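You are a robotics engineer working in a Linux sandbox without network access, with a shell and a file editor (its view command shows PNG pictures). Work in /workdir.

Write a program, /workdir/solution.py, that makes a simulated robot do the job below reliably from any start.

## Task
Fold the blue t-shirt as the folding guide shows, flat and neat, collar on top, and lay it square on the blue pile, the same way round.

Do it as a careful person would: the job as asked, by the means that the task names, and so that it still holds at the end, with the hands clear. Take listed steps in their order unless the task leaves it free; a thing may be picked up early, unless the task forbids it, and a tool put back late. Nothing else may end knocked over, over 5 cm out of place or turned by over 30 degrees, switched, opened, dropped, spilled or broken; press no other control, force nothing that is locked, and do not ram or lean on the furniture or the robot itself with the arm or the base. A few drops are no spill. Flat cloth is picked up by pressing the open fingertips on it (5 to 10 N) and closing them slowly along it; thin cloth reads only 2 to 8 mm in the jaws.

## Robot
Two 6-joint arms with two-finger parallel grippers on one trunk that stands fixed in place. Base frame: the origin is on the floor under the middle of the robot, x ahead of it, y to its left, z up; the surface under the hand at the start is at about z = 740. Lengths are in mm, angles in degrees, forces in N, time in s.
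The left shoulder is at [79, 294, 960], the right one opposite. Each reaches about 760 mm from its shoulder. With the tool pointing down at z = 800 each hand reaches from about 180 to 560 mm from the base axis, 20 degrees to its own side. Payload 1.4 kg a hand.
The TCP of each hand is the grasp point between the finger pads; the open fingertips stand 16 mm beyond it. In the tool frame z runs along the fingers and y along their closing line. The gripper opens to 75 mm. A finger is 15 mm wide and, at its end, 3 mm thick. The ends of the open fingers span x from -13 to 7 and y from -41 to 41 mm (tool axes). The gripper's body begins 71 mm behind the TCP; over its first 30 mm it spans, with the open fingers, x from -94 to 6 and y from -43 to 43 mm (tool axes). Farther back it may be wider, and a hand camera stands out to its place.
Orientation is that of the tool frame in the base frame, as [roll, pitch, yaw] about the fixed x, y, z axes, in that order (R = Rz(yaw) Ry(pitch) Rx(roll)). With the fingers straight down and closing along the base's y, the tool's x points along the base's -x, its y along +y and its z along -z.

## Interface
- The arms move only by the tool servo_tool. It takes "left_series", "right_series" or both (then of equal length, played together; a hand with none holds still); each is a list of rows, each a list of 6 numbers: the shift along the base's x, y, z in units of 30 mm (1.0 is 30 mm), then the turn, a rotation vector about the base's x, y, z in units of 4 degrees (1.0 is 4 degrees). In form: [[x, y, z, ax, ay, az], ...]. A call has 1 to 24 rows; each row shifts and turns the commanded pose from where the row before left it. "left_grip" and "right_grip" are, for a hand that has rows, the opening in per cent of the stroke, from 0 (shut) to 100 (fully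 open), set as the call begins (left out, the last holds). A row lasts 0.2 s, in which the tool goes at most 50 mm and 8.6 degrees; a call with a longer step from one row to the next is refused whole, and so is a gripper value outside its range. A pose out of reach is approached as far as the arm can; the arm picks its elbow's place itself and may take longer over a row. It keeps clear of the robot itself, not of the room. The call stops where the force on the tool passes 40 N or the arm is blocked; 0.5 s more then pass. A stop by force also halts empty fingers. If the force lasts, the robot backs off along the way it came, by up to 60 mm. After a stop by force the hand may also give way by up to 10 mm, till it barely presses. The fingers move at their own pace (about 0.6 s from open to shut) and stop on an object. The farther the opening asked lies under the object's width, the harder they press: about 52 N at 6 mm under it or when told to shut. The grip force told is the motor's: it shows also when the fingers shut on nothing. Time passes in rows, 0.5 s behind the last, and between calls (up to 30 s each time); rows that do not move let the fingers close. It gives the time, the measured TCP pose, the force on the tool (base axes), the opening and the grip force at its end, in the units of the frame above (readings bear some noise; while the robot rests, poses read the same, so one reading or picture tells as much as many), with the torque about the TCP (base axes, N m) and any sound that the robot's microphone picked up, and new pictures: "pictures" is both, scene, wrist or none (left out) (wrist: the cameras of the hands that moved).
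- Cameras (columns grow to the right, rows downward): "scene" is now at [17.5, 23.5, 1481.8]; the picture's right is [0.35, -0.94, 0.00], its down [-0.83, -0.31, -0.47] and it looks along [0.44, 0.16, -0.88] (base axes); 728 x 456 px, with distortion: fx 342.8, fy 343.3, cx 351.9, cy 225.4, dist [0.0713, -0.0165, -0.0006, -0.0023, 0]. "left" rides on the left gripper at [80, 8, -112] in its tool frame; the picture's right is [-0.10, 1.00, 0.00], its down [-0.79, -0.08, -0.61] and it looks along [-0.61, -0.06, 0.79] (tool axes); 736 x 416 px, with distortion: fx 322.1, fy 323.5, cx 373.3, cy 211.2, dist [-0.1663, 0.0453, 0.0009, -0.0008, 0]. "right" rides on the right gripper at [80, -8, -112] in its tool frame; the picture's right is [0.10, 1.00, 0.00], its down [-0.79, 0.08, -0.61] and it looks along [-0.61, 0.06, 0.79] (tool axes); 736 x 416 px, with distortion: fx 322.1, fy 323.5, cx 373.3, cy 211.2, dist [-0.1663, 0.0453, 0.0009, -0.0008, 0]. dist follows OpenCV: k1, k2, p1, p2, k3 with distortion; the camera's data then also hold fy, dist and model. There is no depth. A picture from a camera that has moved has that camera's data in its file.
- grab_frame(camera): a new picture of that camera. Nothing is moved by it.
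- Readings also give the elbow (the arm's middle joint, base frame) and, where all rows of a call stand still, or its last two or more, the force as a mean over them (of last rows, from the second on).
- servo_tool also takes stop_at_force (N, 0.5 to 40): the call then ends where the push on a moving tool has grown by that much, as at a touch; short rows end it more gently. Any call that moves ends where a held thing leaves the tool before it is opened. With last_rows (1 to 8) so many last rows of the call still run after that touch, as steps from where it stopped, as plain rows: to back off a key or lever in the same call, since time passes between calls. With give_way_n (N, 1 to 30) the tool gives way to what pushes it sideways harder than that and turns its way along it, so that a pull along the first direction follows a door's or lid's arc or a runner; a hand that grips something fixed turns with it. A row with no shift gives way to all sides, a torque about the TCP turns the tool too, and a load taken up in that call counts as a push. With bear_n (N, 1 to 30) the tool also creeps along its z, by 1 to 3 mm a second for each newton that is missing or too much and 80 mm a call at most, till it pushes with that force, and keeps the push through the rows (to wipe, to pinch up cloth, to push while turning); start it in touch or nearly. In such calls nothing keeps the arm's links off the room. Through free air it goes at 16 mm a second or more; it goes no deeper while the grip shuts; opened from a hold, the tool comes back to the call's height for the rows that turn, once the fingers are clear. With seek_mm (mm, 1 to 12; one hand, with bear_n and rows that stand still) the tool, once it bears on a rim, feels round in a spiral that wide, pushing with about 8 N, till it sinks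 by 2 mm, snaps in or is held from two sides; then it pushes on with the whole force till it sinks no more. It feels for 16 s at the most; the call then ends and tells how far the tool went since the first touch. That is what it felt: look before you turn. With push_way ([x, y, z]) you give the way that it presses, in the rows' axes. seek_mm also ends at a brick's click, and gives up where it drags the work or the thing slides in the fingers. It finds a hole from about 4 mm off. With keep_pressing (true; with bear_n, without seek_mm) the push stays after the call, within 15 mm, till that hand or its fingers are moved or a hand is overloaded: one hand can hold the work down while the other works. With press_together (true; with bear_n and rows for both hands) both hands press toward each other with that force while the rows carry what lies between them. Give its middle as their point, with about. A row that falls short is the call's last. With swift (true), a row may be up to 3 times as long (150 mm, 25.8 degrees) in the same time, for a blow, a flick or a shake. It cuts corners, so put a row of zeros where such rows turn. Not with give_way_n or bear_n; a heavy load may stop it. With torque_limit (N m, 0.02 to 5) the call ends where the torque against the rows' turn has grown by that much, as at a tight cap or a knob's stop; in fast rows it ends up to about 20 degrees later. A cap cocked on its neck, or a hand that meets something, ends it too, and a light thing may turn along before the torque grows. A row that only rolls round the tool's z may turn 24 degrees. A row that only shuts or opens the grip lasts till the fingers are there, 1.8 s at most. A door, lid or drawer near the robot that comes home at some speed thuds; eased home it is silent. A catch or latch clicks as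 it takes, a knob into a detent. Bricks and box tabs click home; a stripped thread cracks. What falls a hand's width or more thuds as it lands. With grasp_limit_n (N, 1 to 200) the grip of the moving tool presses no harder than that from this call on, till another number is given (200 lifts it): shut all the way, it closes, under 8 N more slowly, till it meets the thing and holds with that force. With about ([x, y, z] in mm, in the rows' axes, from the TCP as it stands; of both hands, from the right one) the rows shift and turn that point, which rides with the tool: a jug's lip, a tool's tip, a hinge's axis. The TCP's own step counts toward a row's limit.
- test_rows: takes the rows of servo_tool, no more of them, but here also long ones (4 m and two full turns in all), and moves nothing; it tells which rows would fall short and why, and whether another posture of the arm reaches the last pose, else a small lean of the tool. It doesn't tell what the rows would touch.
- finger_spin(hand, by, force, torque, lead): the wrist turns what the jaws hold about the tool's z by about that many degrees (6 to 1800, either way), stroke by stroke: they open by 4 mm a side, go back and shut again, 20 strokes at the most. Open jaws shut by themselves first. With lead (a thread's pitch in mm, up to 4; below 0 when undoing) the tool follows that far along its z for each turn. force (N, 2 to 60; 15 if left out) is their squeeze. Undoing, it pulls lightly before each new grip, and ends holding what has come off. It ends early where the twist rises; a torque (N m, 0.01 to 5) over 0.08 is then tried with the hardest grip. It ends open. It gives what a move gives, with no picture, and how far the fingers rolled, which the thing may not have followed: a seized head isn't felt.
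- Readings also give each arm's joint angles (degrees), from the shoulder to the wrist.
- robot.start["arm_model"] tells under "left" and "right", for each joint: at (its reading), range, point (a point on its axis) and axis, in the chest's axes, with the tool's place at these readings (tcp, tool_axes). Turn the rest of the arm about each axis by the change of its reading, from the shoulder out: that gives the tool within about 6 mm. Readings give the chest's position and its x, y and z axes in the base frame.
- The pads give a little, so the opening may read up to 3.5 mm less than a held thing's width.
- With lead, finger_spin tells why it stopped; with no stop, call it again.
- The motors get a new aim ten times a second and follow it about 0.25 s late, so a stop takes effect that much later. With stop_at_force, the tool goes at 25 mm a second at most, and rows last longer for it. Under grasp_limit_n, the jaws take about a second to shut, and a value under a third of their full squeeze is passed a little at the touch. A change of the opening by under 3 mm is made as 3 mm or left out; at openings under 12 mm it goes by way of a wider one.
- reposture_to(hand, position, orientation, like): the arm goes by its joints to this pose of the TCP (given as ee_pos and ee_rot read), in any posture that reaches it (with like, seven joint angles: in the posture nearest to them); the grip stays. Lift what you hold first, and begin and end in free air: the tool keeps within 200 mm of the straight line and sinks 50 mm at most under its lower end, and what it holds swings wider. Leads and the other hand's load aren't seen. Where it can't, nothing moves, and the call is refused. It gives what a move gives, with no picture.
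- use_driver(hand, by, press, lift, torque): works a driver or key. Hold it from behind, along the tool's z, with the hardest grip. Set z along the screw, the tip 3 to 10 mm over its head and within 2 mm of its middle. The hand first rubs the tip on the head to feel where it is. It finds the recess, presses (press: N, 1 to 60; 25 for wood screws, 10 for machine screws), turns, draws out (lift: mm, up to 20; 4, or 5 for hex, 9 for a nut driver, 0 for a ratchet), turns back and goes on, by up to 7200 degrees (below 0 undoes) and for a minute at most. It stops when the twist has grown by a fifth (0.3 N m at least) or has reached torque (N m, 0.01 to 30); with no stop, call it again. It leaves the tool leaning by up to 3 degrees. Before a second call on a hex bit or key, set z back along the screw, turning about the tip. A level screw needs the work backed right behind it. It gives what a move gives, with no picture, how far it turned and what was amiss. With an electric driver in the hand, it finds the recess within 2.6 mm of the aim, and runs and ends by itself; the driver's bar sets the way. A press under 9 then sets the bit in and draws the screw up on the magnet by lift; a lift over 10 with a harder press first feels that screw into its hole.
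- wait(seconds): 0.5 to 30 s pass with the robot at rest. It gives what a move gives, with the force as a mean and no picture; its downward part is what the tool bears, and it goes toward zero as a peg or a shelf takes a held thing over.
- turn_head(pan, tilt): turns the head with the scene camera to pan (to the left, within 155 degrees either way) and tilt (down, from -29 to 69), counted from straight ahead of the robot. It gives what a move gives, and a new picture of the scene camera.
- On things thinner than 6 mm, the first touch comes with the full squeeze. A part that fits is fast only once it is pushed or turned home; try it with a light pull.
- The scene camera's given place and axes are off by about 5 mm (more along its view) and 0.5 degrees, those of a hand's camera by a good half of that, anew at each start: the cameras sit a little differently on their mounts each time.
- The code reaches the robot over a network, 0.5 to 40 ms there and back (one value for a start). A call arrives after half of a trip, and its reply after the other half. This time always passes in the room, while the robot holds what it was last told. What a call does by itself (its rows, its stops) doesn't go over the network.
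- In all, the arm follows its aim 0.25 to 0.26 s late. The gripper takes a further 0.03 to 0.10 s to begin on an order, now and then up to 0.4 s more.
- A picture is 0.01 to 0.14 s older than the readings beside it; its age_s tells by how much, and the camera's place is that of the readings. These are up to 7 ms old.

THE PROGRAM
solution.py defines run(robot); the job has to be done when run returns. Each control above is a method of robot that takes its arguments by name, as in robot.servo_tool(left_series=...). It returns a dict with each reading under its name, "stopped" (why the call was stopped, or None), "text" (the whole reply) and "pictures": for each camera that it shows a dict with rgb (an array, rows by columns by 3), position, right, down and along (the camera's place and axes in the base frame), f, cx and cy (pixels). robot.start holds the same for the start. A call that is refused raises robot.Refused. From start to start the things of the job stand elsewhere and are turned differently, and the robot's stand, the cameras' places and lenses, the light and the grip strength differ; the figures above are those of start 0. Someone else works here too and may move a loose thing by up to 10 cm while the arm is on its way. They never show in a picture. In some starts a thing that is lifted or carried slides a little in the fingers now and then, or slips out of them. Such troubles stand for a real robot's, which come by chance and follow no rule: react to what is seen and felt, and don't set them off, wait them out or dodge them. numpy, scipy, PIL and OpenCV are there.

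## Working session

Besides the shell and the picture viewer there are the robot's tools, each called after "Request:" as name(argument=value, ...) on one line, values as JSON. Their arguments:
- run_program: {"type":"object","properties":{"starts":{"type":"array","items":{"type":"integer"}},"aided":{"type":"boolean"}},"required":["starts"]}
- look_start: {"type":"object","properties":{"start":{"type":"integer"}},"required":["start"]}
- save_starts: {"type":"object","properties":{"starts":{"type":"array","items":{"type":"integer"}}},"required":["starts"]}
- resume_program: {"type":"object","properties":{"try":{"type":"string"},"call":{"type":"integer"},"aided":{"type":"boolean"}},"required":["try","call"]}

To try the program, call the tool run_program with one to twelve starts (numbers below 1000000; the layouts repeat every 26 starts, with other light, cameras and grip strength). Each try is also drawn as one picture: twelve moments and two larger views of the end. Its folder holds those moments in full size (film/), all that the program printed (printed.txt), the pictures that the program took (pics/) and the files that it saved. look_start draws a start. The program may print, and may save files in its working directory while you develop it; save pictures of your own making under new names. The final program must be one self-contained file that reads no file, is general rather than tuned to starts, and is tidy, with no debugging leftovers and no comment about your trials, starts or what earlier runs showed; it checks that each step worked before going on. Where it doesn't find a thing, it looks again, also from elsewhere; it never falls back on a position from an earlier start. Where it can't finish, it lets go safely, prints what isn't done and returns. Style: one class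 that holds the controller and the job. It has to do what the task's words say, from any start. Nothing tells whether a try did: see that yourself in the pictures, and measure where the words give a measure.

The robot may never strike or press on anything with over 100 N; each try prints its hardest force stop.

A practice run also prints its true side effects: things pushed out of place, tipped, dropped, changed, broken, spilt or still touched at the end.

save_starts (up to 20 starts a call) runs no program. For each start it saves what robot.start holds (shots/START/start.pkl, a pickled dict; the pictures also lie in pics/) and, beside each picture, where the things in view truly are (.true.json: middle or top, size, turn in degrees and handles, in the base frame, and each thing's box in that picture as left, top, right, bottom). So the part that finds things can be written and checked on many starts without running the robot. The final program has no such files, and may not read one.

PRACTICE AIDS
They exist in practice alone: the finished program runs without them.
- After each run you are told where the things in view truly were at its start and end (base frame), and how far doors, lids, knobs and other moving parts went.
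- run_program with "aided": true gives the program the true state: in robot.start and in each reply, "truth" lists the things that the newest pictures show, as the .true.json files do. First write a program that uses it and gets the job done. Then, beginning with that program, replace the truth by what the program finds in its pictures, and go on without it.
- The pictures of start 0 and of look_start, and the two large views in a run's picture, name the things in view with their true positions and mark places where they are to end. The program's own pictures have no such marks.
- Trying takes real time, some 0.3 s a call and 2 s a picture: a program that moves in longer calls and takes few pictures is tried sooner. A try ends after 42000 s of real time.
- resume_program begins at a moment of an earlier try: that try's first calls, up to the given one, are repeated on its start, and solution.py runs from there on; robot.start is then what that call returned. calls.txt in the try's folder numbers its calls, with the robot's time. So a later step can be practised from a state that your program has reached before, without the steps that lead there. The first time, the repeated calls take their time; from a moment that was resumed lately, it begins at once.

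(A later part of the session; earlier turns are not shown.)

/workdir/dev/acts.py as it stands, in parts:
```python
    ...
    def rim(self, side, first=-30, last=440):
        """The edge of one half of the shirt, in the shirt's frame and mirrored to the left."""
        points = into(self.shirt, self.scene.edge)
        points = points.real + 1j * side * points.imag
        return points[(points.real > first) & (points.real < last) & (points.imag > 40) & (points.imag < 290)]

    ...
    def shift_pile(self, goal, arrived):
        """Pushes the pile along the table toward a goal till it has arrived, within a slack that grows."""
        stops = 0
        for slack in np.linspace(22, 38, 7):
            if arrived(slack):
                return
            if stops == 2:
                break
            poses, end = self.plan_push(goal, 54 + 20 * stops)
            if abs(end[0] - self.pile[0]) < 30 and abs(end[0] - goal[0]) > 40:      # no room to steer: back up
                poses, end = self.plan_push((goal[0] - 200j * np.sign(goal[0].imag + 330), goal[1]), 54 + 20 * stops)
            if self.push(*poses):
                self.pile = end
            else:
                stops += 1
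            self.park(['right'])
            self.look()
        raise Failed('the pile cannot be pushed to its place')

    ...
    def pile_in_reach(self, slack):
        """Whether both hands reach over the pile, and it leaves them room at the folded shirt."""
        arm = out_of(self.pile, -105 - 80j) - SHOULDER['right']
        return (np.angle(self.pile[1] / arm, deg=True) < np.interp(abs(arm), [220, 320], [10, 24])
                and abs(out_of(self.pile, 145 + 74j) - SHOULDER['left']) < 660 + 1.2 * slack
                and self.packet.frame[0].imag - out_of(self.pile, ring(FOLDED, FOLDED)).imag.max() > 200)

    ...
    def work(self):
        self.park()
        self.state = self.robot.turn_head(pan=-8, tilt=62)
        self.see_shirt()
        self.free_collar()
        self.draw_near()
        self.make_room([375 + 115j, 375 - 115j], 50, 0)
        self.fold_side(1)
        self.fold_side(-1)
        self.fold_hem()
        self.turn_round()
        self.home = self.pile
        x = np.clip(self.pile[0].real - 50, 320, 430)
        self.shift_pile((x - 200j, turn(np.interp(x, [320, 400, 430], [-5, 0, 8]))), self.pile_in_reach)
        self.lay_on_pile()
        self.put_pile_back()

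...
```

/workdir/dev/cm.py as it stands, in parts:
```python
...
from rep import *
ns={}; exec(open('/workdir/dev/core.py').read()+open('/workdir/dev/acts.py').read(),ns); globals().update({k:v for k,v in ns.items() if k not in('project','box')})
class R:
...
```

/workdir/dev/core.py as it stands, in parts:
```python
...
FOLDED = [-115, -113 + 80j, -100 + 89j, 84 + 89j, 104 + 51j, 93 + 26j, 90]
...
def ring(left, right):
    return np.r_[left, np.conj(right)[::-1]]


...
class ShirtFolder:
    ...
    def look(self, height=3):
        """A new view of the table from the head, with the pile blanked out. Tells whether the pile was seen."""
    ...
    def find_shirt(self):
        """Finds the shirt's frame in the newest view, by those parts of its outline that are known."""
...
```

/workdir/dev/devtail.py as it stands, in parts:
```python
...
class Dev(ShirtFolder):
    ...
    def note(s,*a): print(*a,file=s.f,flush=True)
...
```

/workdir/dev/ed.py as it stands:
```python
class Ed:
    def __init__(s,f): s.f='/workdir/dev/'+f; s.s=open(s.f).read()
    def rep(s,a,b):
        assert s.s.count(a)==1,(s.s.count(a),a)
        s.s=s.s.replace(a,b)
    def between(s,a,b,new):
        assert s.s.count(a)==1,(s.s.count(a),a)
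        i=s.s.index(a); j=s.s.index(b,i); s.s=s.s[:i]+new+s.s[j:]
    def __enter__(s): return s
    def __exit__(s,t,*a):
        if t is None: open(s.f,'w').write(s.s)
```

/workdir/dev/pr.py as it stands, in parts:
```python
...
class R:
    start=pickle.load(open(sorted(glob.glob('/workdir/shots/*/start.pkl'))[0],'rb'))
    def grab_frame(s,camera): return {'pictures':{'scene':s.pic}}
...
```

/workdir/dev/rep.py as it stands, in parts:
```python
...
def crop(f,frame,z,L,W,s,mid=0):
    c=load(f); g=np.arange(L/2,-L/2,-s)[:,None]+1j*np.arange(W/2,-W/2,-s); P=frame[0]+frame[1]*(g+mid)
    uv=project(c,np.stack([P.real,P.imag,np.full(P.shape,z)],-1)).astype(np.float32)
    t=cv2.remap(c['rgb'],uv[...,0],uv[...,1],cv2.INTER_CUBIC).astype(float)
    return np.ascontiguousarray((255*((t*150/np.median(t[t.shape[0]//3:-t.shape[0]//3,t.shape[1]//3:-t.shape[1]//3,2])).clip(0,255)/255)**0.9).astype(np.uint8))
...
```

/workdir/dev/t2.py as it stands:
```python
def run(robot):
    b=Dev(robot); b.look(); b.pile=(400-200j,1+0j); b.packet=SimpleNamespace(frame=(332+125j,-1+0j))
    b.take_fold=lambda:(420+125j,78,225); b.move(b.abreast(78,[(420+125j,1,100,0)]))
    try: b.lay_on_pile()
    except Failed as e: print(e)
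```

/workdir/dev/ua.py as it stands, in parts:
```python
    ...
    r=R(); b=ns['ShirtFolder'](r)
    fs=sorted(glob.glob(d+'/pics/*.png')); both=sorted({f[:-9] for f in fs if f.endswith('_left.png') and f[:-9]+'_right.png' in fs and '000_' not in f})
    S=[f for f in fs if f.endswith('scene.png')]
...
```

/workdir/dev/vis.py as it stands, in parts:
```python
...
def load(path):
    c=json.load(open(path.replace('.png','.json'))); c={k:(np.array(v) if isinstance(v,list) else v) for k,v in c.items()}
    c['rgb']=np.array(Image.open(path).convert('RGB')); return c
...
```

```bash
cd /workdir/dev; cat score.py; cat p4.py | head -80; cat ul.py
```

```text
"""score.py dirs: the true outline against the top slab, at each look from the laying on"""
import sys,numpy as np,ast
def sc(l):
    a,b=l.split(' look ')[1].split(' PILE '); t=ast.literal_eval(a); P=ast.literal_eval(b)
    if not t or not P: return 'unseen'
    o=complex(*P[0][0]); h=np.exp(1j*np.radians(P[0][1]+90))
    C=np.array([(complex(*c[:2])-o)/h for c in t['corners']]); m=C.mean()
    C=C[np.argsort(np.angle((C-m)))]  # near right, far right, far left, near left
    ax=(C[1]+C[2]-C[0]-C[3])/2; ay=(C[2]+C[3]-C[0]-C[1])/2
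    n=((complex(*t['neck'][:2])-o)/h-m)/(ax/abs(ax))
    far=max(C.real.max(),((complex(*t['neck'][:2])-o)/h).real+9)-114.5; near=-114.5-C.real.min(); L=C.imag.max()-94.5; R=-94.5-C.imag.min(); ln=abs(ax)/2+n.real+9
    bad=max(abs(far),abs(near),abs(L),abs(R),abs(ln-225),abs(abs(ay)-185),abs(n.imag))
    return '%3dx%3d y %3d rot %3d far %3d near %3d L %3d R %3d neck %3d worst %2d top %d'%(ln,abs(ay),m.imag,np.angle(ax,deg=True),far,near,L,R,n.imag,bad,t['top_z'])
if __name__=='__main__':
  al='-a' in sys.argv
  for d in [a for a in sys.argv[1:] if a[0]!='-']:
    T=open(d+'/log.txt').read()
    if 'STAGE lay_on_pile' not in T: print(d[-12:],'not laid'); continue
    L=[l for l in T.split('STAGE lay_on_pile')[1].split('\n') if ' look ' in l]
    for l in (L[1:] if al else L[-1:]): print(d[-12:],l.split()[0],sc(l))
def run(robot):
    b=Dev(robot); b.run(); b.note('UPPERMOST',np.round(b.uppermost[0]),round(np.angle(b.uppermost[1],deg=True)))
    if b.pile_height>PILE_HEIGHT: inspect(b)
"""ul.py dirs: what an un-aided run saw while laying"""
import sys,glob,os,importlib.util
from rep import *
from types import SimpleNamespace as NS
sp=importlib.util.spec_from_file_location('sol','/workdir/solution.py'); m=importlib.util.module_from_spec(sp); sp.loader.exec_module(m)
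rows=[]
for d in sys.argv[1:]:
    s=m.ShirtFolder.__new__(m.ShirtFolder); s.pile=None; s.pile_height=60; s.uppermost=0j,1
    num=lambda f:int(os.path.basename(f)[:3])
    n=max(map(num,glob.glob(d+'/pics/*_left.png'))); F=sorted(glob.glob(d+'/pics/*_scene.png')); cur=[None]
    s.robot=NS(grab_frame=lambda camera:{'pictures':{'scene':load(cur[0])}})
    cur[0]=[f for f in F if num(f)<n][-1]; s.look(); P=s.pile; bare=s.view(s.scene.picture,65).edge; out=[]; T=[]
    for f in [f for f in F if num(f)>n][:9]:
        cur[0]=f; r=s.collar_miss(bare)
        if r==(0,0,0): break
        out.append('%d:%d,%d,%d'%(num(f),*r)); T.append(box(crop(f,P,805,300,280,1.7),225,185,1.7))
    print(d[-3:],'%d,%d %d'%(P[0].real,P[0].imag,np.angle(P[1],deg=True)),*out)
    T=(T+[T[0]*0]*9)[:9]; t=np.ascontiguousarray(np.hstack(T)); cv2.putText(t,d[-3:],(2,14),0,0.5,(255,0,0),2); rows.append(t)
Image.fromarray(np.vstack(rows[:7])).save('/tmp/a.png')
```

```bash
cd /workdir/dev; python3 ua.py ../runs/101_start923 ../runs/101_start925 ../runs/101_start926 ../runs/101_start931; python3 ul.py ../runs/101_start923 ../runs/101_start925 ../runs/101_start926 ../runs/101_start931
```

```text
923 444,-203 6 165:11,-9,-3 167:8,-14,-2 169:0,-2,1 173:1,-2,1 174:1,-2,1
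925 328,-195 -1 173:8,5,0 175:9,2,-4 177:10,-2,-8 179:0,-7,-5 181:-2,-6,-4 183:-3,-6,-3 185:-4,-5,-2 189:-5,-4,-3 190:-5,-4,-3
926 304,-178 -5 167:9,5,1 169:5,5,4 171:0,2,3 175:0,3,3 176:0,3,3
931 367,-197 4 167:10,13,5 169:5,7,2 171:0,3,0 173:-2,1,0 178:-3,2,-1 179:-3,2,-1
```

View /tmp/l.png

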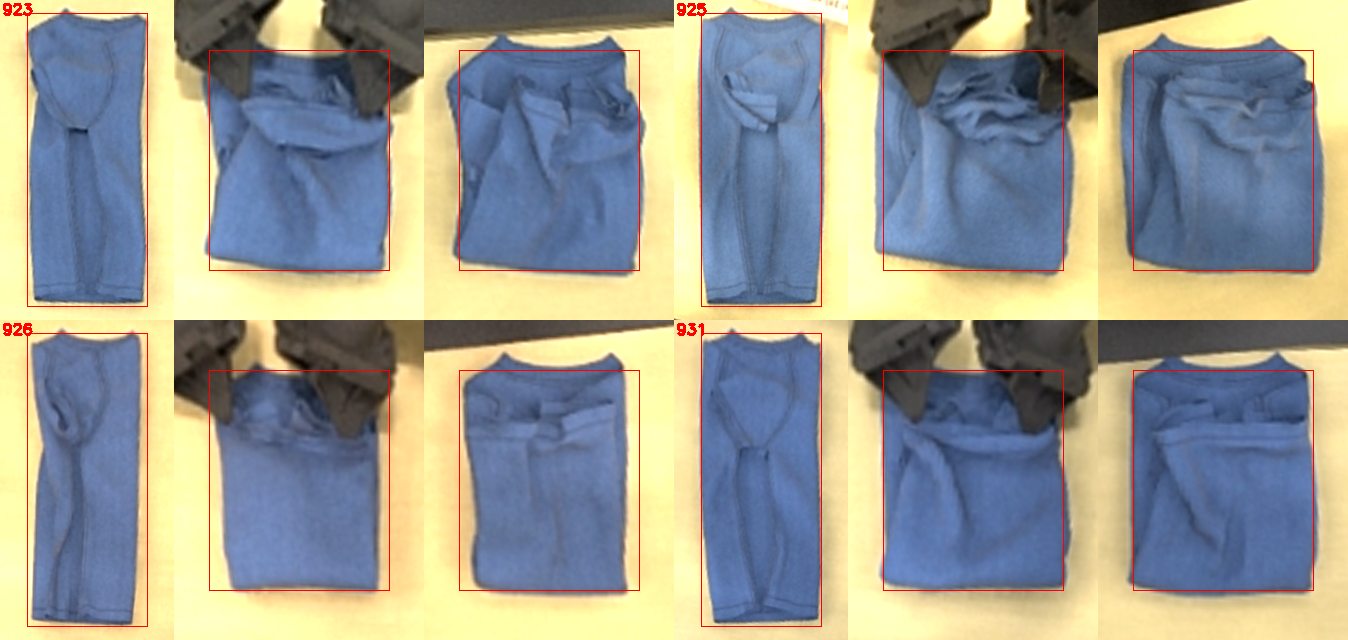

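View /tmp/a.png

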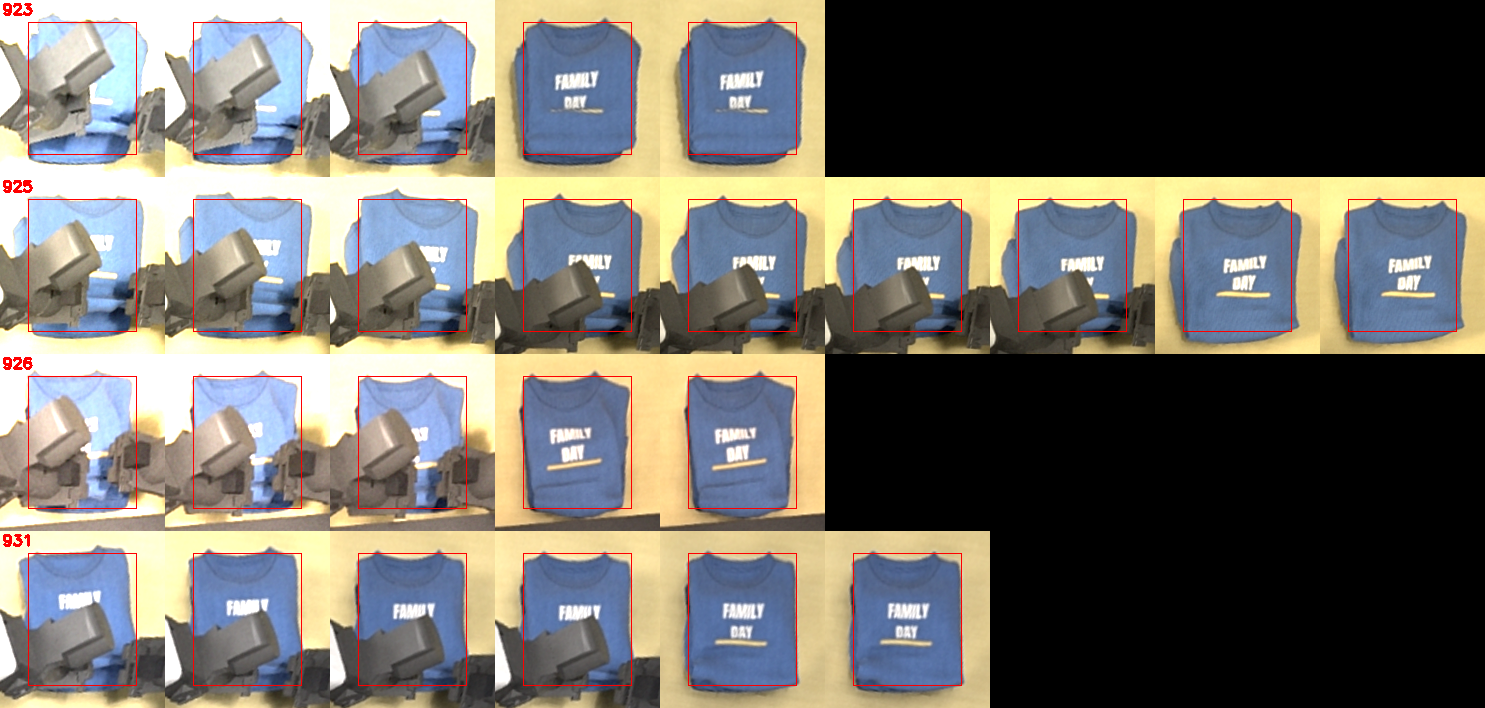

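```bash
cd /workdir/dev; cat devtail.py; cat mk.sh fin.sh; for s in 923 925 926; do tail -1 ../runs/101_start$s/calls.txt; done
```

```text
import os, sys, time, pickle
ARM={'left': {'at': [30.26, 14.54, 0.0, 94.37, 71.42, 90.22, 29.86], 'range': [[-148.0, 173.0], [-88.0, 118.0], [0.0, 0.0], [2.0, 175.0], [-88.0, 88.0], [2.0, 178.0], [-118.0, 118.0]], 'point': [[60.0, 300.0, -40.9], [77.3, 289.9, 0.0], [77.3, 289.9, 0.0], [134.5, 256.5, 255.5], [351.5, 129.9, 232.9], [385.3, 110.2, 158.7], [351.0, 130.3, 123.6]], 'axis': [[0.0, 0.0, -1.0], [0.504, 0.8637, 0.0], [0.0, 0.0, 0.0], [0.504, 0.8637, 0.0], [0.504, 0.8637, 0.0], [0.8637, -0.504, -0.0057], [0.003, -0.0062, 1.0]], 'slides': [False, False, False, False, False, False, False], 'tcp': [306.6, 131.5, -7.2], 'tool_axes': [[-1.0, 0.0071, 0.003], [0.0071, 1.0, 0.0062], [-0.003, 0.0062, -1.0]]}, 'right': {'at': [16.27, 13.65, 0.0, 95.47, 70.62, 89.68, 15.95], 'range': [[-148.0, 173.0], [-88.0, 118.0], [0.0, 0.0], [2.0, 175.0], [-88.0, 88.0], [2.0, 178.0], [-118.0, 118.0]], 'point': [[60.0, -300.0, -40.9], [79.2, -294.4, 0.0], [79.2, -294.4, 0.0], [139.0, -276.9, 256.5], [380.1, -206.5, 233.0], [418.3, -195.4, 159.2], [380.5, -206.2, 123.7]], 'axis': [[0.0, 0.0, 1.0], [-0.2802, 0.9599, 0.0], [0.0, 0.0, 0.0], [-0.2802, 0.9599, 0.0], [-0.2802, 0.9599, 0.0], [-0.9599, -0.2802, -0.0046], [0.0029, 0.0066, -1.0]], 'slides': [False, False, False, False, False, False, False], 'tcp': [336.9, -205.6, -7.4], 'tool_axes': [[-1.0, -0.0056, -0.0029], [-0.0057, 1.0, 0.0066], [0.0029, 0.0066, -1.0]]}}
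class Dev(ShirtFolder):
    shots={}
    def __init__(s,robot):
        robot.start.setdefault('arm_model',ARM); robot.start.setdefault('chest position',[0,0,960])
        super().__init__(robot); s.T0=time.time(); s.f=open('log.txt','w'); s.n=0
        s.start=int(os.getcwd().split('start')[-1].split('_')[0]) if 'start' in os.getcwd() else -1; s.v=s.start//26; s.k=int(os.path.basename(os.getcwd())[:3]) if os.path.basename(os.getcwd())[:3].isdigit() else 0
        class P:
            Refused=robot.Refused
            def __getattr__(_,name):
                def call(**a):
                    r=getattr(robot,name)(**a); s.n+=1
                    if name=='grab_frame' and r.get('truth'):
                        T=r['truth']; t=[x for x in T if x['name']=='blue t-shirt']
                        s.note(s.n,'look',{k:v for k,v in (t[0] if t else {}).items() if k in('centre','top_z','corners','own_corners','neck')},'PILE',[(x['centre'][:2],x['yaw']) for x in T if x['name'].startswith('folded')])
                    return r
                return call
        s.robot=P()
        for name in ('draw_near','fold_corner','fold_sleeve','fold_hem','turn_round','shift_pile','lay_on_pile'):
            def wrap(*a,name=name,f=getattr(s,name)):
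                s.note('STAGE',name,'call',s.n,'real %.0f'%(time.time()-s.T0))
                pickle.dump({k:getattr(s,k) for k in ('offset','aim','shirt','packet','pile','home','pile_height','halves','uppermost')},open('state_%03d.pkl'%s.n,'wb'))
                return f(*a)
            setattr(s,name,wrap)
    def note(s,*a): print(*a,file=s.f,flush=True)
    def profile(s,side):
        r=s.rim(side); return [int(r.imag[abs(r.real-u)<3].max(initial=0)) for u in (10,50,100,150,200,250,300,350,400)]
    def fr(s,f): return '%d,%d %.0fdeg'%(f[0].real,f[0].imag,np.angle(f[1],deg=True)) if f else None
    def look(s,*a): r=super().look(*a); s.note('pile',s.fr(s.pile),r); return r
    def find_shirt(s):
        r=super().find_shirt(); s.note('shirt',s.fr(s.shirt),round(r,2),s.shirt and (s.profile(1),s.profile(-1))); return r
    def see_packet(s,h): super().see_packet(h); s.note('packet',s.fr(s.packet.frame),np.round(s.packet.size))
    def collar_miss(s,b): r=super().collar_miss(b); s.note('pile',s.fr(s.pile),'MISS',np.round(r)); return r
    def see_strip(s,f,h):
        c=super().see_strip(f,h)
        if h>10:
            d=c.imag[abs(c.real+15)<25]; s.note('HEM left %.1f skew %.1f'%((d.max(initial=0)+d.min(initial=0))/2,sum(k*c.real[k*c.imag>45].min(initial=0) for k in (1,-1))))
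        return c
    def probe(s,half,length):
        for a,l in s.probes:
            way=s.laying(length,-72,a,l); s.carry(half,way); s.note('PROBE',a,l); s.collar_miss(); s.carry(half,way[-2::-1])
    probes=()
    def put_pile_back(s):
        if s.side_view and s.pile_height>PILE_HEIGHT:
            s.side_view=False; h=-1j*s.pile[1]; g=s.easy('left',out_of(s.pile,160j),52,h,45*h)
            s.move({'left':s.swing('left',g)},opening=75,pictures='wrist'); s.park(['left'])
        super().put_pile_back()
    side_view=False
    def push(s,*p): r=super().push(*p); s.note('FELT',s.offset['right'].round(1),r); return r
    def pat(s):
        for x in (-85,-40):
            P=s.abreast(62,[(out_of(s.pile,x),s.pile[1],h,10) for h in (140,84)])
            if s.move({h:s.swing(h,P[h][0])+P[h][1:] for h in HANDS},opening=40) and s.touch(HANDS): s.stay(HANDS,8)
            s.move({h:P[h][:1] for h in HANDS})
        s.park(); s.note('PATTED'); s.look()
    def plan_push(s,g,gap): r=super().plan_push(g,gap); s.note('plan',s.fr(r[1]),'goal',s.fr(g)); return r
    def locate(s,h,*a):
        r=super().locate(h,*a); s.note('locate',h,r[0],round(r[1],2),'offset',s.offset[h].round(1)); return r
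    def move(s,paths,**k):
        tag=sys._getframe(1).f_code.co_name
        if tag in('stay','press','carry'): tag=sys._getframe(2).f_code.co_name+'.'+tag
        if tag in s.shots: k['pictures']=s.shots[tag]
        ok=super().move(paths,**k); r=s.state
        for h in paths:
            p,R=s.measured(h)
            s.note(s.n,tag,h[0],'t',r['time_s'],p.round(1),'off',(p-paths[h][-1][0]).round(1),'F',r[h+'_ft_force'],'cop',s.cop(h),'w',r[h+'_gripper_width'],(r['stopped'] or '')[:110],r.get('sound') or '')
        for l in r['text'].split('\n'):
            if 'short' in l: s.note('   !',l)
        return ok
    def cop(s,h):
        p,R=s.measured(h); F=np.array(s.state[h+'_ft_force']); T=1000*np.array(s.state[h+'_wrist_torque'])-np.cross(16*R[:,2],F)
        return round(float((R.T@T)[0]/(R.T@F)[2])) if F[2]>4 else '-'
def inspect(b):
    Q=b.pile
    for back in (10,40,70):
        g=pose(out_of(Q,-back+0j),215,Q[1],(back-50)/2*Q[1])
        if b.solve('right',[g]) is not None: break
    b.move({'right':b.swing('right',g)},opening=75,pictures='wrist')
def restore(b,f):
    d=pickle.load(open('/workdir/runs/'+f,'rb'))
    for k,v in d.items(): setattr(b,k,v)
    b.n=int(f[-7:-4])
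cd /workdir/dev; cat core.py acts.py devtail.py "$@" > ../solution.py
cd /workdir/dev; (cat core.py acts.py; printf '\n\ndef run(robot):\n    ShirtFolder(robot).run()\n') > ../solution.py
165 226.1 s grab_frame
181 239.5 s grab_frame
167 233.1 s grab_frame
```

```bash
cd /workdir/dev; cat > p7.py <<'EOF'
def run(robot):
    b=Dev(robot); b.note('STAGE lay_on_pile'); b.robot.grab_frame(camera='scene'); r=b.robot.grab_frame(camera='scene')
    print([x for x in r['truth'] if x['name']=='blue t-shirt'])
EOF
sh mk.sh p7.py
```

```text
(no output)
```

Request:
resume_program(try="101_start925", call=181, aided=true)

```text
start 925: the program ran to its end; ended at 240 s after 2 calls; force stops 0; side effects: none; picture: runs/102_start925/film.png
truly, at the start (base frame, mm): blue t-shirt middle [448.0, 32.0, 742.0], its own corners (two of the hem, then the upper outer ends) [[259.0, -182.0, 742.0], [184.0, 142.0, 742.0], [502.0, 304.0, 743.0], [616.0, -188.0, 743.0]], the middle of its top edge [645.0, 78.0, 742.0], 100% lying open; folded blue t-shirt middle [306.0, -451.0, 792.0], turned -93.0 degrees; folded blue t-shirt middle [309.0, -460.0, 771.0], turned -92.0 degrees; folded blue t-shirt middle [314.0, -456.0, 750.0], turned -94.0 degrees
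truly, at the end (base frame, mm): blue t-shirt middle [279.0, -449.0, 814.0], its own corners (two of the hem, then the upper outer ends) [[360.0, -357.0, 799.0], [358.0, -506.0, 807.0], [323.0, -421.0, 814.0], [347.0, -491.0, 812.0]], the middle of its top edge [403.0, -477.0, 804.0], 32% lying open; folded blue t-shirt middle [307.0, -454.0, 792.0], turned -94.0 degrees; folded blue t-shirt middle [311.0, -463.0, 771.0], turned -94.0 degrees; folded blue t-shirt middle [315.0, -461.0, 750.0], turned -95.0 degrees
[{'name': 'blue t-shirt', 'centre': [279.0, -449.0, 814.0], 'corners': [[185.0, -535.0, 834.0], [382.0, -566.0, 805.0], [403.0, -366.0, 811.0], [185.0, -358.0, 818.0]], 'top_z': 837.0, 'own_corners': [[360.0, -357.0, 799.0], [358.0, -506.0, 807.0], [323.0, -421.0, 814.0], [347.0, -491.0, 812.0]], 'lies_open': 0.32, 'neck': [403.0, -477.0, 804.0]}]
```

Request:
resume_program(try="101_start923", call=165, aided=true)

```text
start 923: the program ran to its end; ended at 226 s after 2 calls; force stops 0; side effects: none; picture: runs/103_start923/film.png
truly, at the start (base frame, mm): blue t-shirt middle [482.0, -13.0, 742.0], its own corners (two of the hem, then the upper outer ends) [[258.0, -190.0, 742.0], [242.0, 143.0, 742.0], [584.0, 245.0, 743.0], [608.0, -259.0, 743.0]], the middle of its top edge [684.0, -3.0, 742.0], 100% lying open; folded blue t-shirt middle [482.0, -486.0, 792.0], turned -83.0 degrees; folded blue t-shirt middle [489.0, -487.0, 771.0], turned -82.0 degrees; folded blue t-shirt middle [494.0, -481.0, 750.0], turned -85.0 degrees
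truly, at the end (base frame, mm): blue t-shirt middle [470.0, -494.0, 815.0], its own corners (two of the hem, then the upper outer ends) [[549.0, -418.0, 807.0], [553.0, -514.0, 812.0], [517.0, -470.0, 813.0], [518.0, -560.0, 818.0]], the middle of its top edge [589.0, -471.0, 804.0], 30% lying open; folded blue t-shirt middle [487.0, -491.0, 792.0], turned -81.0 degrees; folded blue t-shirt middle [493.0, -490.0, 771.0], turned -81.0 degrees; folded blue t-shirt middle [495.0, -478.0, 750.0], turned -77.0 degrees
[{'name': 'blue t-shirt', 'centre': [470.0, -494.0, 815.0], 'corners': [[359.0, -428.0, 816.0], [387.0, -590.0, 826.0], [584.0, -571.0, 804.0], [572.0, -392.0, 808.0]], 'top_z': 841.0, 'own_corners': [[549.0, -418.0, 807.0], [553.0, -514.0, 812.0], [517.0, -470.0, 813.0], [518.0, -560.0, 818.0]], 'lies_open': 0.3, 'neck': [589.0, -471.0, 804.0]}]
```

Request:
resume_program(try="101_start926", call=167, aided=true)

```text
start 926: the program ran to its end; ended at 233 s after 2 calls; force stops 0; side effects: none; picture: runs/104_start926/film.png
truly, at the start (base frame, mm): blue t-shirt middle [464.0, 58.0, 742.0], its own corners (two of the hem, then the upper outer ends) [[225.0, -100.0, 742.0], [238.0, 233.0, 742.0], [588.0, 305.0, 743.0], [568.0, -199.0, 743.0]], the middle of its top edge [666.0, 50.0, 742.0], 100% lying open; folded blue t-shirt middle [330.0, -466.0, 792.0], turned -81.0 degrees; folded blue t-shirt middle [336.0, -467.0, 771.0], turned -80.0 degrees; folded blue t-shirt middle [341.0, -461.0, 750.0], turned -83.0 degrees
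truly, at the end (base frame, mm): blue t-shirt middle [308.0, -456.0, 819.0], its own corners (two of the hem, then the upper outer ends) [[378.0, -437.0, 806.0], [344.0, -497.0, 811.0], [389.0, -403.0, 810.0], [359.0, -489.0, 803.0]], the middle of its top edge [437.0, -431.0, 804.0], 27% lying open; folded blue t-shirt middle [333.0, -455.0, 792.0], turned -88.0 degrees; folded blue t-shirt middle [340.0, -457.0, 771.0], turned -88.0 degrees; folded blue t-shirt middle [346.0, -453.0, 750.0], turned -85.0 degrees
[{'name': 'blue t-shirt', 'centre': [308.0, -456.0, 819.0], 'corners': [[212.0, -385.0, 830.0], [218.0, -528.0, 829.0], [425.0, -541.0, 810.0], [432.0, -359.0, 809.0]], 'top_z': 848.0, 'own_corners': [[378.0, -437.0, 806.0], [344.0, -497.0, 811.0], [389.0, -403.0, 810.0], [359.0, -489.0, 803.0]], 'lies_open': 0.27, 'neck': [437.0, -431.0, 804.0]}]
```

```bash
cd /workdir/dev; sh fin.sh; python3 score.py ../runs/10[2-4]_*
```

```text
102_start925 2 228x188 y  -3 rot  -1 far  -8 near  13 L   0 R  11 neck  -9 worst 13 top 837
103_start923 2 228x171 y  -2 rot  -1 far  -1 near   2 L -10 R   0 neck   8 worst 13 top 841
104_start926 2 231x162 y   2 rot   0 far   0 near   3 L  -2 R  -5 neck  18 worst 22 top 848
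```

```bash
cd /workdir/dev; cat > /tmp/e.py <<'EOF'
from ed import Ed
with Ed('acts.py') as e:
    e.rep("""        for slack in np.linspace(22, 38, 7):
            if arrived(slack):
                return
            if stops == 2:
                break""", """        for slack in np.linspace(22, 40, 8):
            if arrived(slack):
                return
            if stops == 2 or slack == 40:
                break""")
    e.rep("ring(FOLDED, FOLDED)).imag.max() > 200)", "ring(FOLDED, FOLDED)).imag.max() > 218 - slack)")
    e.rep("""        x = np.clip(self.pile[0].real - 50, 320, 430)
        self.shift_pile((x - 200j, turn""", """        x, y = np.clip(self.pile[0].real - 50, 320, 430), min(-200, self.packet.frame[0].imag - 318)
        self.shift_pile((complex(x, y), turn""")
EOF
PYTHONPATH=. python3 /tmp/e.py; awk 'length>120' core.py acts.py; sh fin.sh
cat > wp.py <<'EOF'
"""wp.py dirs: half-width profiles from any run's pictures, stage by stage"""
import sys,glob,os,pickle; sys.path.insert(0,'/workdir/dev'); sys.path.insert(0,'/workdir')
from vis import load
import numpy as np, importlib.util
src=open('/workdir/dev/core.py').read()+open('/workdir/dev/acts.py').read(); S=type(sys)('S'); exec(src,S.__dict__)
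class R:
    start=pickle.load(open(sorted(glob.glob('/workdir/shots/*/start.pkl'))[0],'rb'))
    def grab_frame(s,camera): return {'pictures':{'scene':s.pic}}
num=lambda f:int(os.path.basename(f)[:3])
def one(d):
    r=R(); f=S.ShirtFolder(r); o=[]
    Ls=sorted(map(num,glob.glob(d+'/pics/*_left.png')))[1:]; Rs=sorted(map(num,glob.glob(d+'/pics/*_right.png')))[1:]
    both=min(set(Ls)&set(Rs),default=999)
    F=[p for p in sorted(glob.glob(d+'/pics/*_scene.png'))[2:] if num(p)<both]
    for p in F:
        n=num(p); r.pic=load(p); f.look()
        if n>Ls[0]: f.halves[1]=None
        if n>Rs[0]: f.halves[-1]=None
        if n==max(num(q) for q in F if num(q)<Ls[0]) or n<Ls[0]: f.find_shirt(); continue
        last=[max(num(q) for q in F if num(q)<m) for m in Ls[1:]+Rs if m<=both]
        if n in last:
            f.find_shirt()
            side=1 if n<Rs[0] else -1
            pr=lambda s:[int(f.rim(s).imag[abs(f.rim(s).real-u)<3].max(initial=0)) for u in (15,60,130,215,300,380)]
            o.append((side,pr(side)))
    o.append((1,pr(1)))
    return d[-3:]+' %d '%(int(d[-3:])%26)+'%d,%d '%(f.shirt[0].real,f.shirt[0].imag)+' '.join('LR'[s<0]+str(p if p[4]<150 else p[:2]).replace(',','') for s,p in o)
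if __name__=='__main__':
    from multiprocessing import Pool
    print('\n'.join(Pool(4).map(one,sys.argv[1:])))
EOF
nproc; time python3 wp.py ../runs/101_* ../runs/083_* ../runs/100_*
```

```text
2
922 12 243,0 L[152 155] L[77 78] L[76 78 81 84 82 76] R[73 79] R[72 79 86 93 91 95] L[79 80 81 83 81 76]
923 13 243,-31 L[83 87] L[80 83 83 82 71 83] R[77 79] R[77 82 79 76 77 82] L[83 87 88 89 78 88]
924 14 224,147 L[76 78] L[76 78 81 82 75 88] R[76 80] R[74 78 81 84 85 85] L[78 80 83 86 80 91]
925 15 238,-30 L[86 93] L[85 91 93 94 96 93] R[80 84] R[88 92 97 97 95 95] L[75 82 85 87 89 89]
926 16 226,81 L[73 72] L[74 75 75 74 64 84] R[114 119] R[55 64] R[77 76 72 68 61 55] L[72 74 78 81 89 105]
927 17 227,111 L[85 93] L[81 85 84 85 88 91] R[74 79] R[74 79 82 84 84 86] L[82 86 85 86 88 88]
928 18 266,70 L[74 76] L[74 77 81 86 86 90] R[79 82] R[79 81 81 80 76 72] L[77 80 85 89 89 91]
929 19 220,-74 L[77 78] L[76 80 85 88 91 91] R[74 78] R[74 79 83 88 85 89] L[76 79 84 87 89 89]
930 20 241,92 L[83 89] L[82 85 85 84 82 80] R[79 84] R[75 81 86 89 90 91] L[82 86 87 86 84 79]
931 21 239,27 L[80 84] L[79 85 88 89 90 90] R[85 88] R[89 94 96 98 99 107] L[66 71 75 76 74 68]
932 22 255,-38 L[80 83] L[80 83 88 89 87 81] R[86 87] R[87 88 92 90 87 86] L[72 76 84 87 86 80]
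933 23 222,37 L[73 79] L[75 82 86 91 94 96] R[86 87] R[86 88 94 96 96 99] L[71 76 80 83 83 81]
910 0 281,138 L[80 83] L[80 85 89 90 90 95] R[84 87] R[81 83 87 90 90 87] L[83 89 91 91 91 94]
911 1 285,59 L[78 84] L[78 82 85 88 87 89] R[81 84] R[84 88 94 93 87 92] L[80 83 85 87 85 85]
912 2 226,-86 L[70 74] L[72 76 82 86 86 87] R[64 72] R[66 72 77 79 81 82] L[89 93 95 97 92 87]
913 3 230,120 L[79 85] L[79 85 86 86 82 76] R[77 81] R[79 83 84 81 85 94] L[80 86 88 87 78 65]
914 4 275,61 L[81 88] L[79 81 79 80 81 81] R[77 80] R[78 79 83 84 82 89] L[73 77 78 82 83 82]
915 5 230,-57 L[77 79] L[77 81 83 87 86 83] R[74 77] R[71 77 81 87 87 87] L[77 81 84 87 85 82]
916 6 253,-57 L[74 76] L[73 77 84 86 88 90] R[77 79] R[72 76 84 86 90 93] L[84 85 89 89 87 84]
917 7 224,64 L[85 91] L[84 90 91 90 87 85] R[74 77] R[74 79 84 84 85 85] L[85 90 91 89 86 83]
918 8 225,60 L[76 80] L[74 79 85 87 86 84] R[86 88] R[87 86 89 88 83 79] L[74 79 86 91 90 87]
919 9 258,-65 L[153 153] L[75 76] L[74 77 80 83 85 92] R[87 92] R[90 88 83 80 83 94] L[73 73 79 88 94 97]
920 10 228,26 L[76 82] L[77 81 80 80 81 83] R[92 98] R[92 97 95 92 89 86] L[73 77 76 75 75 74]
921 11 247,51 L[83 89] L[82 88 89 89 85 81] R[86 92] R[84 86 90 89 87 85] L[83 89 91 89 86 81]
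758 4 279,56 L[82 86] L[82 85 86 86 86 84] R[76 79] R[76 80 82 85 80 89] L[75 78 81 84 88 89]
780 0 284,145 L[82 86] L[85 90 92 89 88 91] R[80 85] R[83 85 88 89 90 94] L[86 88 91 87 84 84]
862 4 278,57 L[86 90] L[82 87 86 84 83 86] R[79 81] R[84 87 88 92 88 88] L[68 74 78 81 85 87]
884 0 283,166 L[86 88] L[87 90 92 88 88 92] R[100 101] R[103 103 97 90 80 76] L[61 69 78 83 90 101]
898 14 212,151 L[74 77] L[75 78 85 86 80 77] R[163 162] R[77 80] R[77 81 84 87 86 88] L[77 79 87 86 80 73]
900 16 221,85 L[80 80] L[78 80 81 82 79 79] R[160 163] R[83 88] R[87 91 91 91 88 88] L[75 77 78 81 79 80]
903 19 241,-64 L[76 80] L[77 80 84 84 86 88] R[80 79] R[92 92 93 94 88 88] L[65 70 76 80 83 86]
906 22 246,-24 L[81 88] L[79 86 87 87 85 85] R[103 101] R[110 113 110 101 92 86] L[47 58 66 73 78 81]
914 4 278,55 L[79 84] L[77 81 83 82 81 84] R[76 77] R[68 71 74 76 78 93] L[80 84 85 87 84 81]
918 8 226,60 L[73 74] L[72 75 79 82 75 88] R[73 78] R[75 80 83 82 78 74] L[72 77 84 88 83 97]
919 9 253,-66 L[152 153] L[151 154] L[152 151] L[82 83] L[82 84 83 83 82 84] R[85 91] R[87 106 79 87 95 106] L[80 81 80 79 75 72]
920 10 229,30 L[80 88] L[78 83 83 85 84 86] R[82 86] R[84 89 93 94 90 93] L[74 78 80 82 82 82]
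real	0m25.310s
user	0m42.412s
sys	0m3.975s
```

```bash
cd /workdir/dev; ls ../runs/101_start926/pics | grep png | tr '\n' ' '; cat > sq2.py <<'EOF'
"""sq2.py dir x,y first last: top views of the scene pictures and wrist pictures in a range"""
import sys; from rep import *
d=sys.argv[1]; x,y=map(float,sys.argv[2].split(',')); a,b=map(int,sys.argv[3:5]); T=[]
for f in sorted(glob.glob(d+'/pics/*.png')):
    n=int(os.path.basename(f)[:3])
    if a<=n<=b:
        t=crop(f,(complex(x,y),1),743,520,520,1.6,210); cv2.putText(t,os.path.basename(f)[:5],(2,14),0,0.5,(255,0,0),2); T.append(t)
while len(T)%4: T.append(T[0]*0)
Image.fromarray(np.vstack([np.hstack(T[i:i+4]) for i in range(0,len(T),4)])).save('/tmp/l.png')
EOF
python3 sq2.py ../runs/101_start926 226,70 15 110
```

```text
000_left.png 000_right.png 000_scene.png 002_scene.png 003_scene.png 004_left.png 020_scene.png 021_left.png 034_scene.png 042_scene.png 043_right.png 057_scene.png 058_right.png 076_scene.png 077_right.png 086_scene.png 094_scene.png 095_left.png 095_right.png 109_scene.png 111_scene.png 116_scene.png 122_scene.png 127_scene.png 144_scene.png 145_scene.png 146_left.png 146_right.png 167_scene.png 169_scene.png 171_scene.png 175_scene.png 176_scene.png 192_scene.png /workdir/dev/rep.py:21: RuntimeWarning: divide by zero encountered in divide
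  return np.ascontiguousarray((255*((t*150/np.median(t[t.shape[0]//3:-t.shape[0]//3,t.shape[1]//3:-t.shape[1]//3,2])).clip(0,255)/255)**0.9).astype(np.uint8))
/workdir/dev/rep.py:21: RuntimeWarning: invalid value encountered in divide
  return np.ascontiguousarray((255*((t*150/np.median(t[t.shape[0]//3:-t.shape[0]//3,t.shape[1]//3:-t.shape[1]//3,2])).clip(0,255)/255)**0.9).astype(np.uint8))
/workdir/dev/rep.py:21: RuntimeWarning: invalid value encountered in cast
  return np.ascontiguousarray((255*((t*150/np.median(t[t.shape[0]//3:-t.shape[0]//3,t.shape[1]//3:-t.shape[1]//3,2])).clip(0,255)/255)**0.9).astype(np.uint8))
```

View /tmp/l.png

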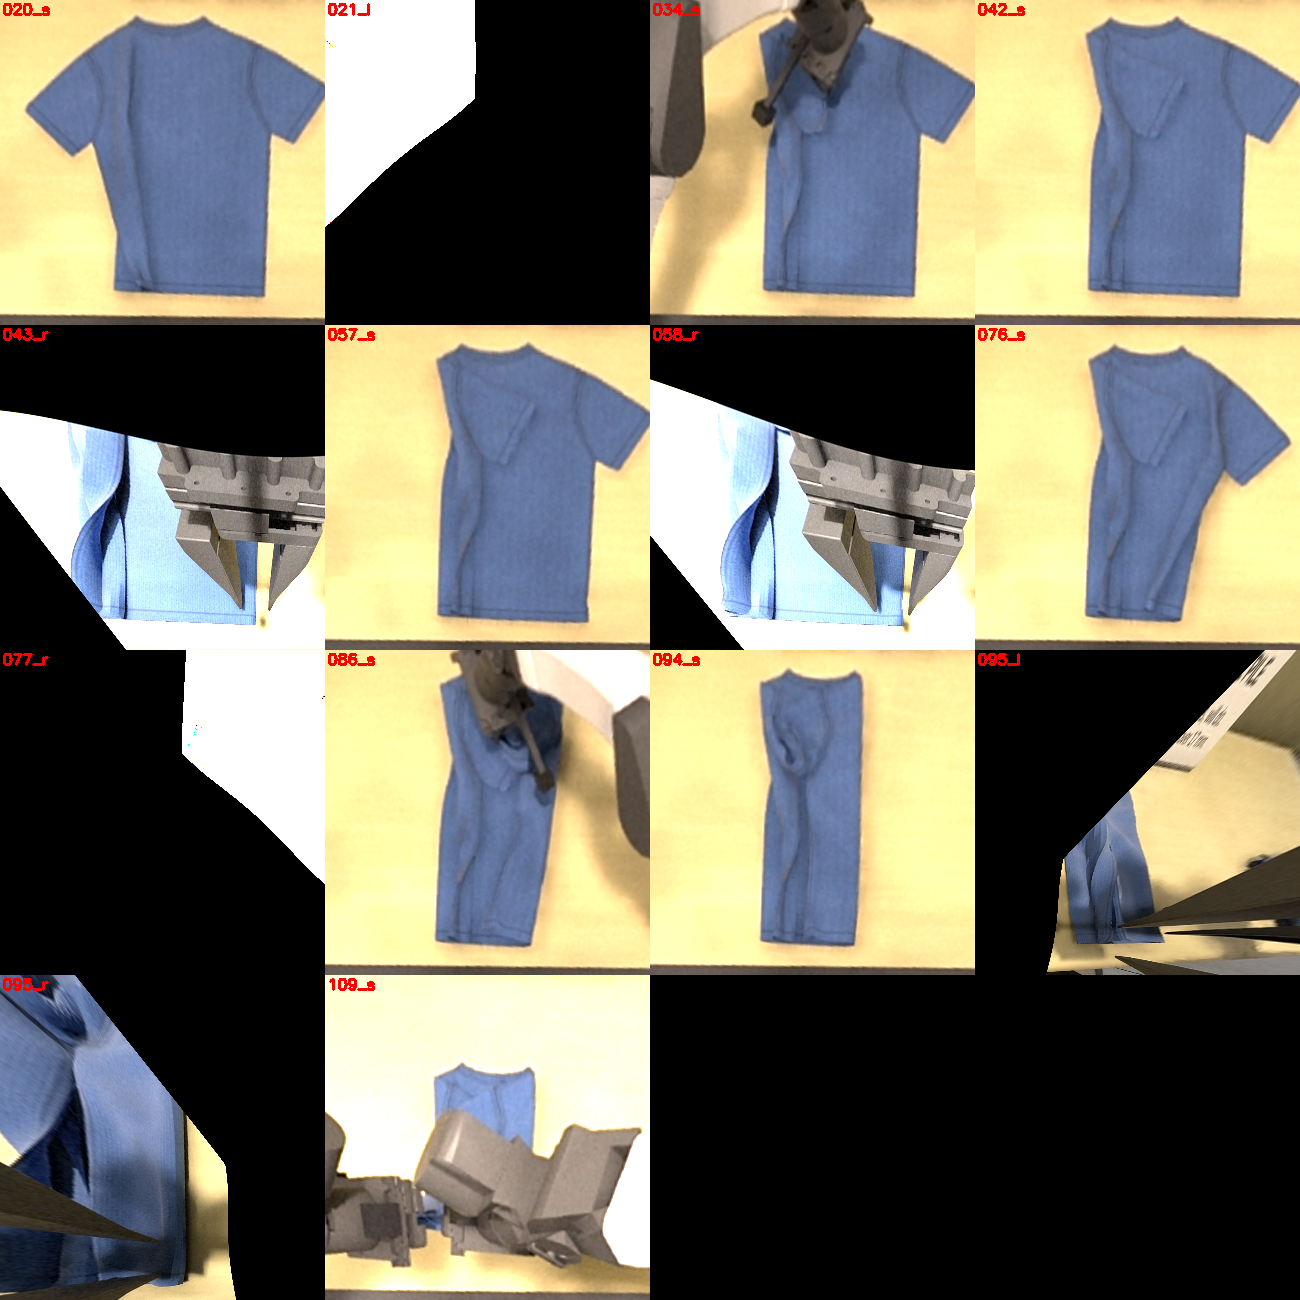

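```bash
cd /workdir/dev; sh mk.sh t2.py && python3 fake.py 24 /workdir/runs/075_start758/pics/003_scene.png | tail -3; sh fin.sh; cp acts.py acts_v16.py; cp core.py core_v16.py; tail -3 ../solution.py
```

```text
the shirt did not come to lie square on the pile
time 26.69999999999999

def run(robot):
    ShirtFolder(robot).run()
```

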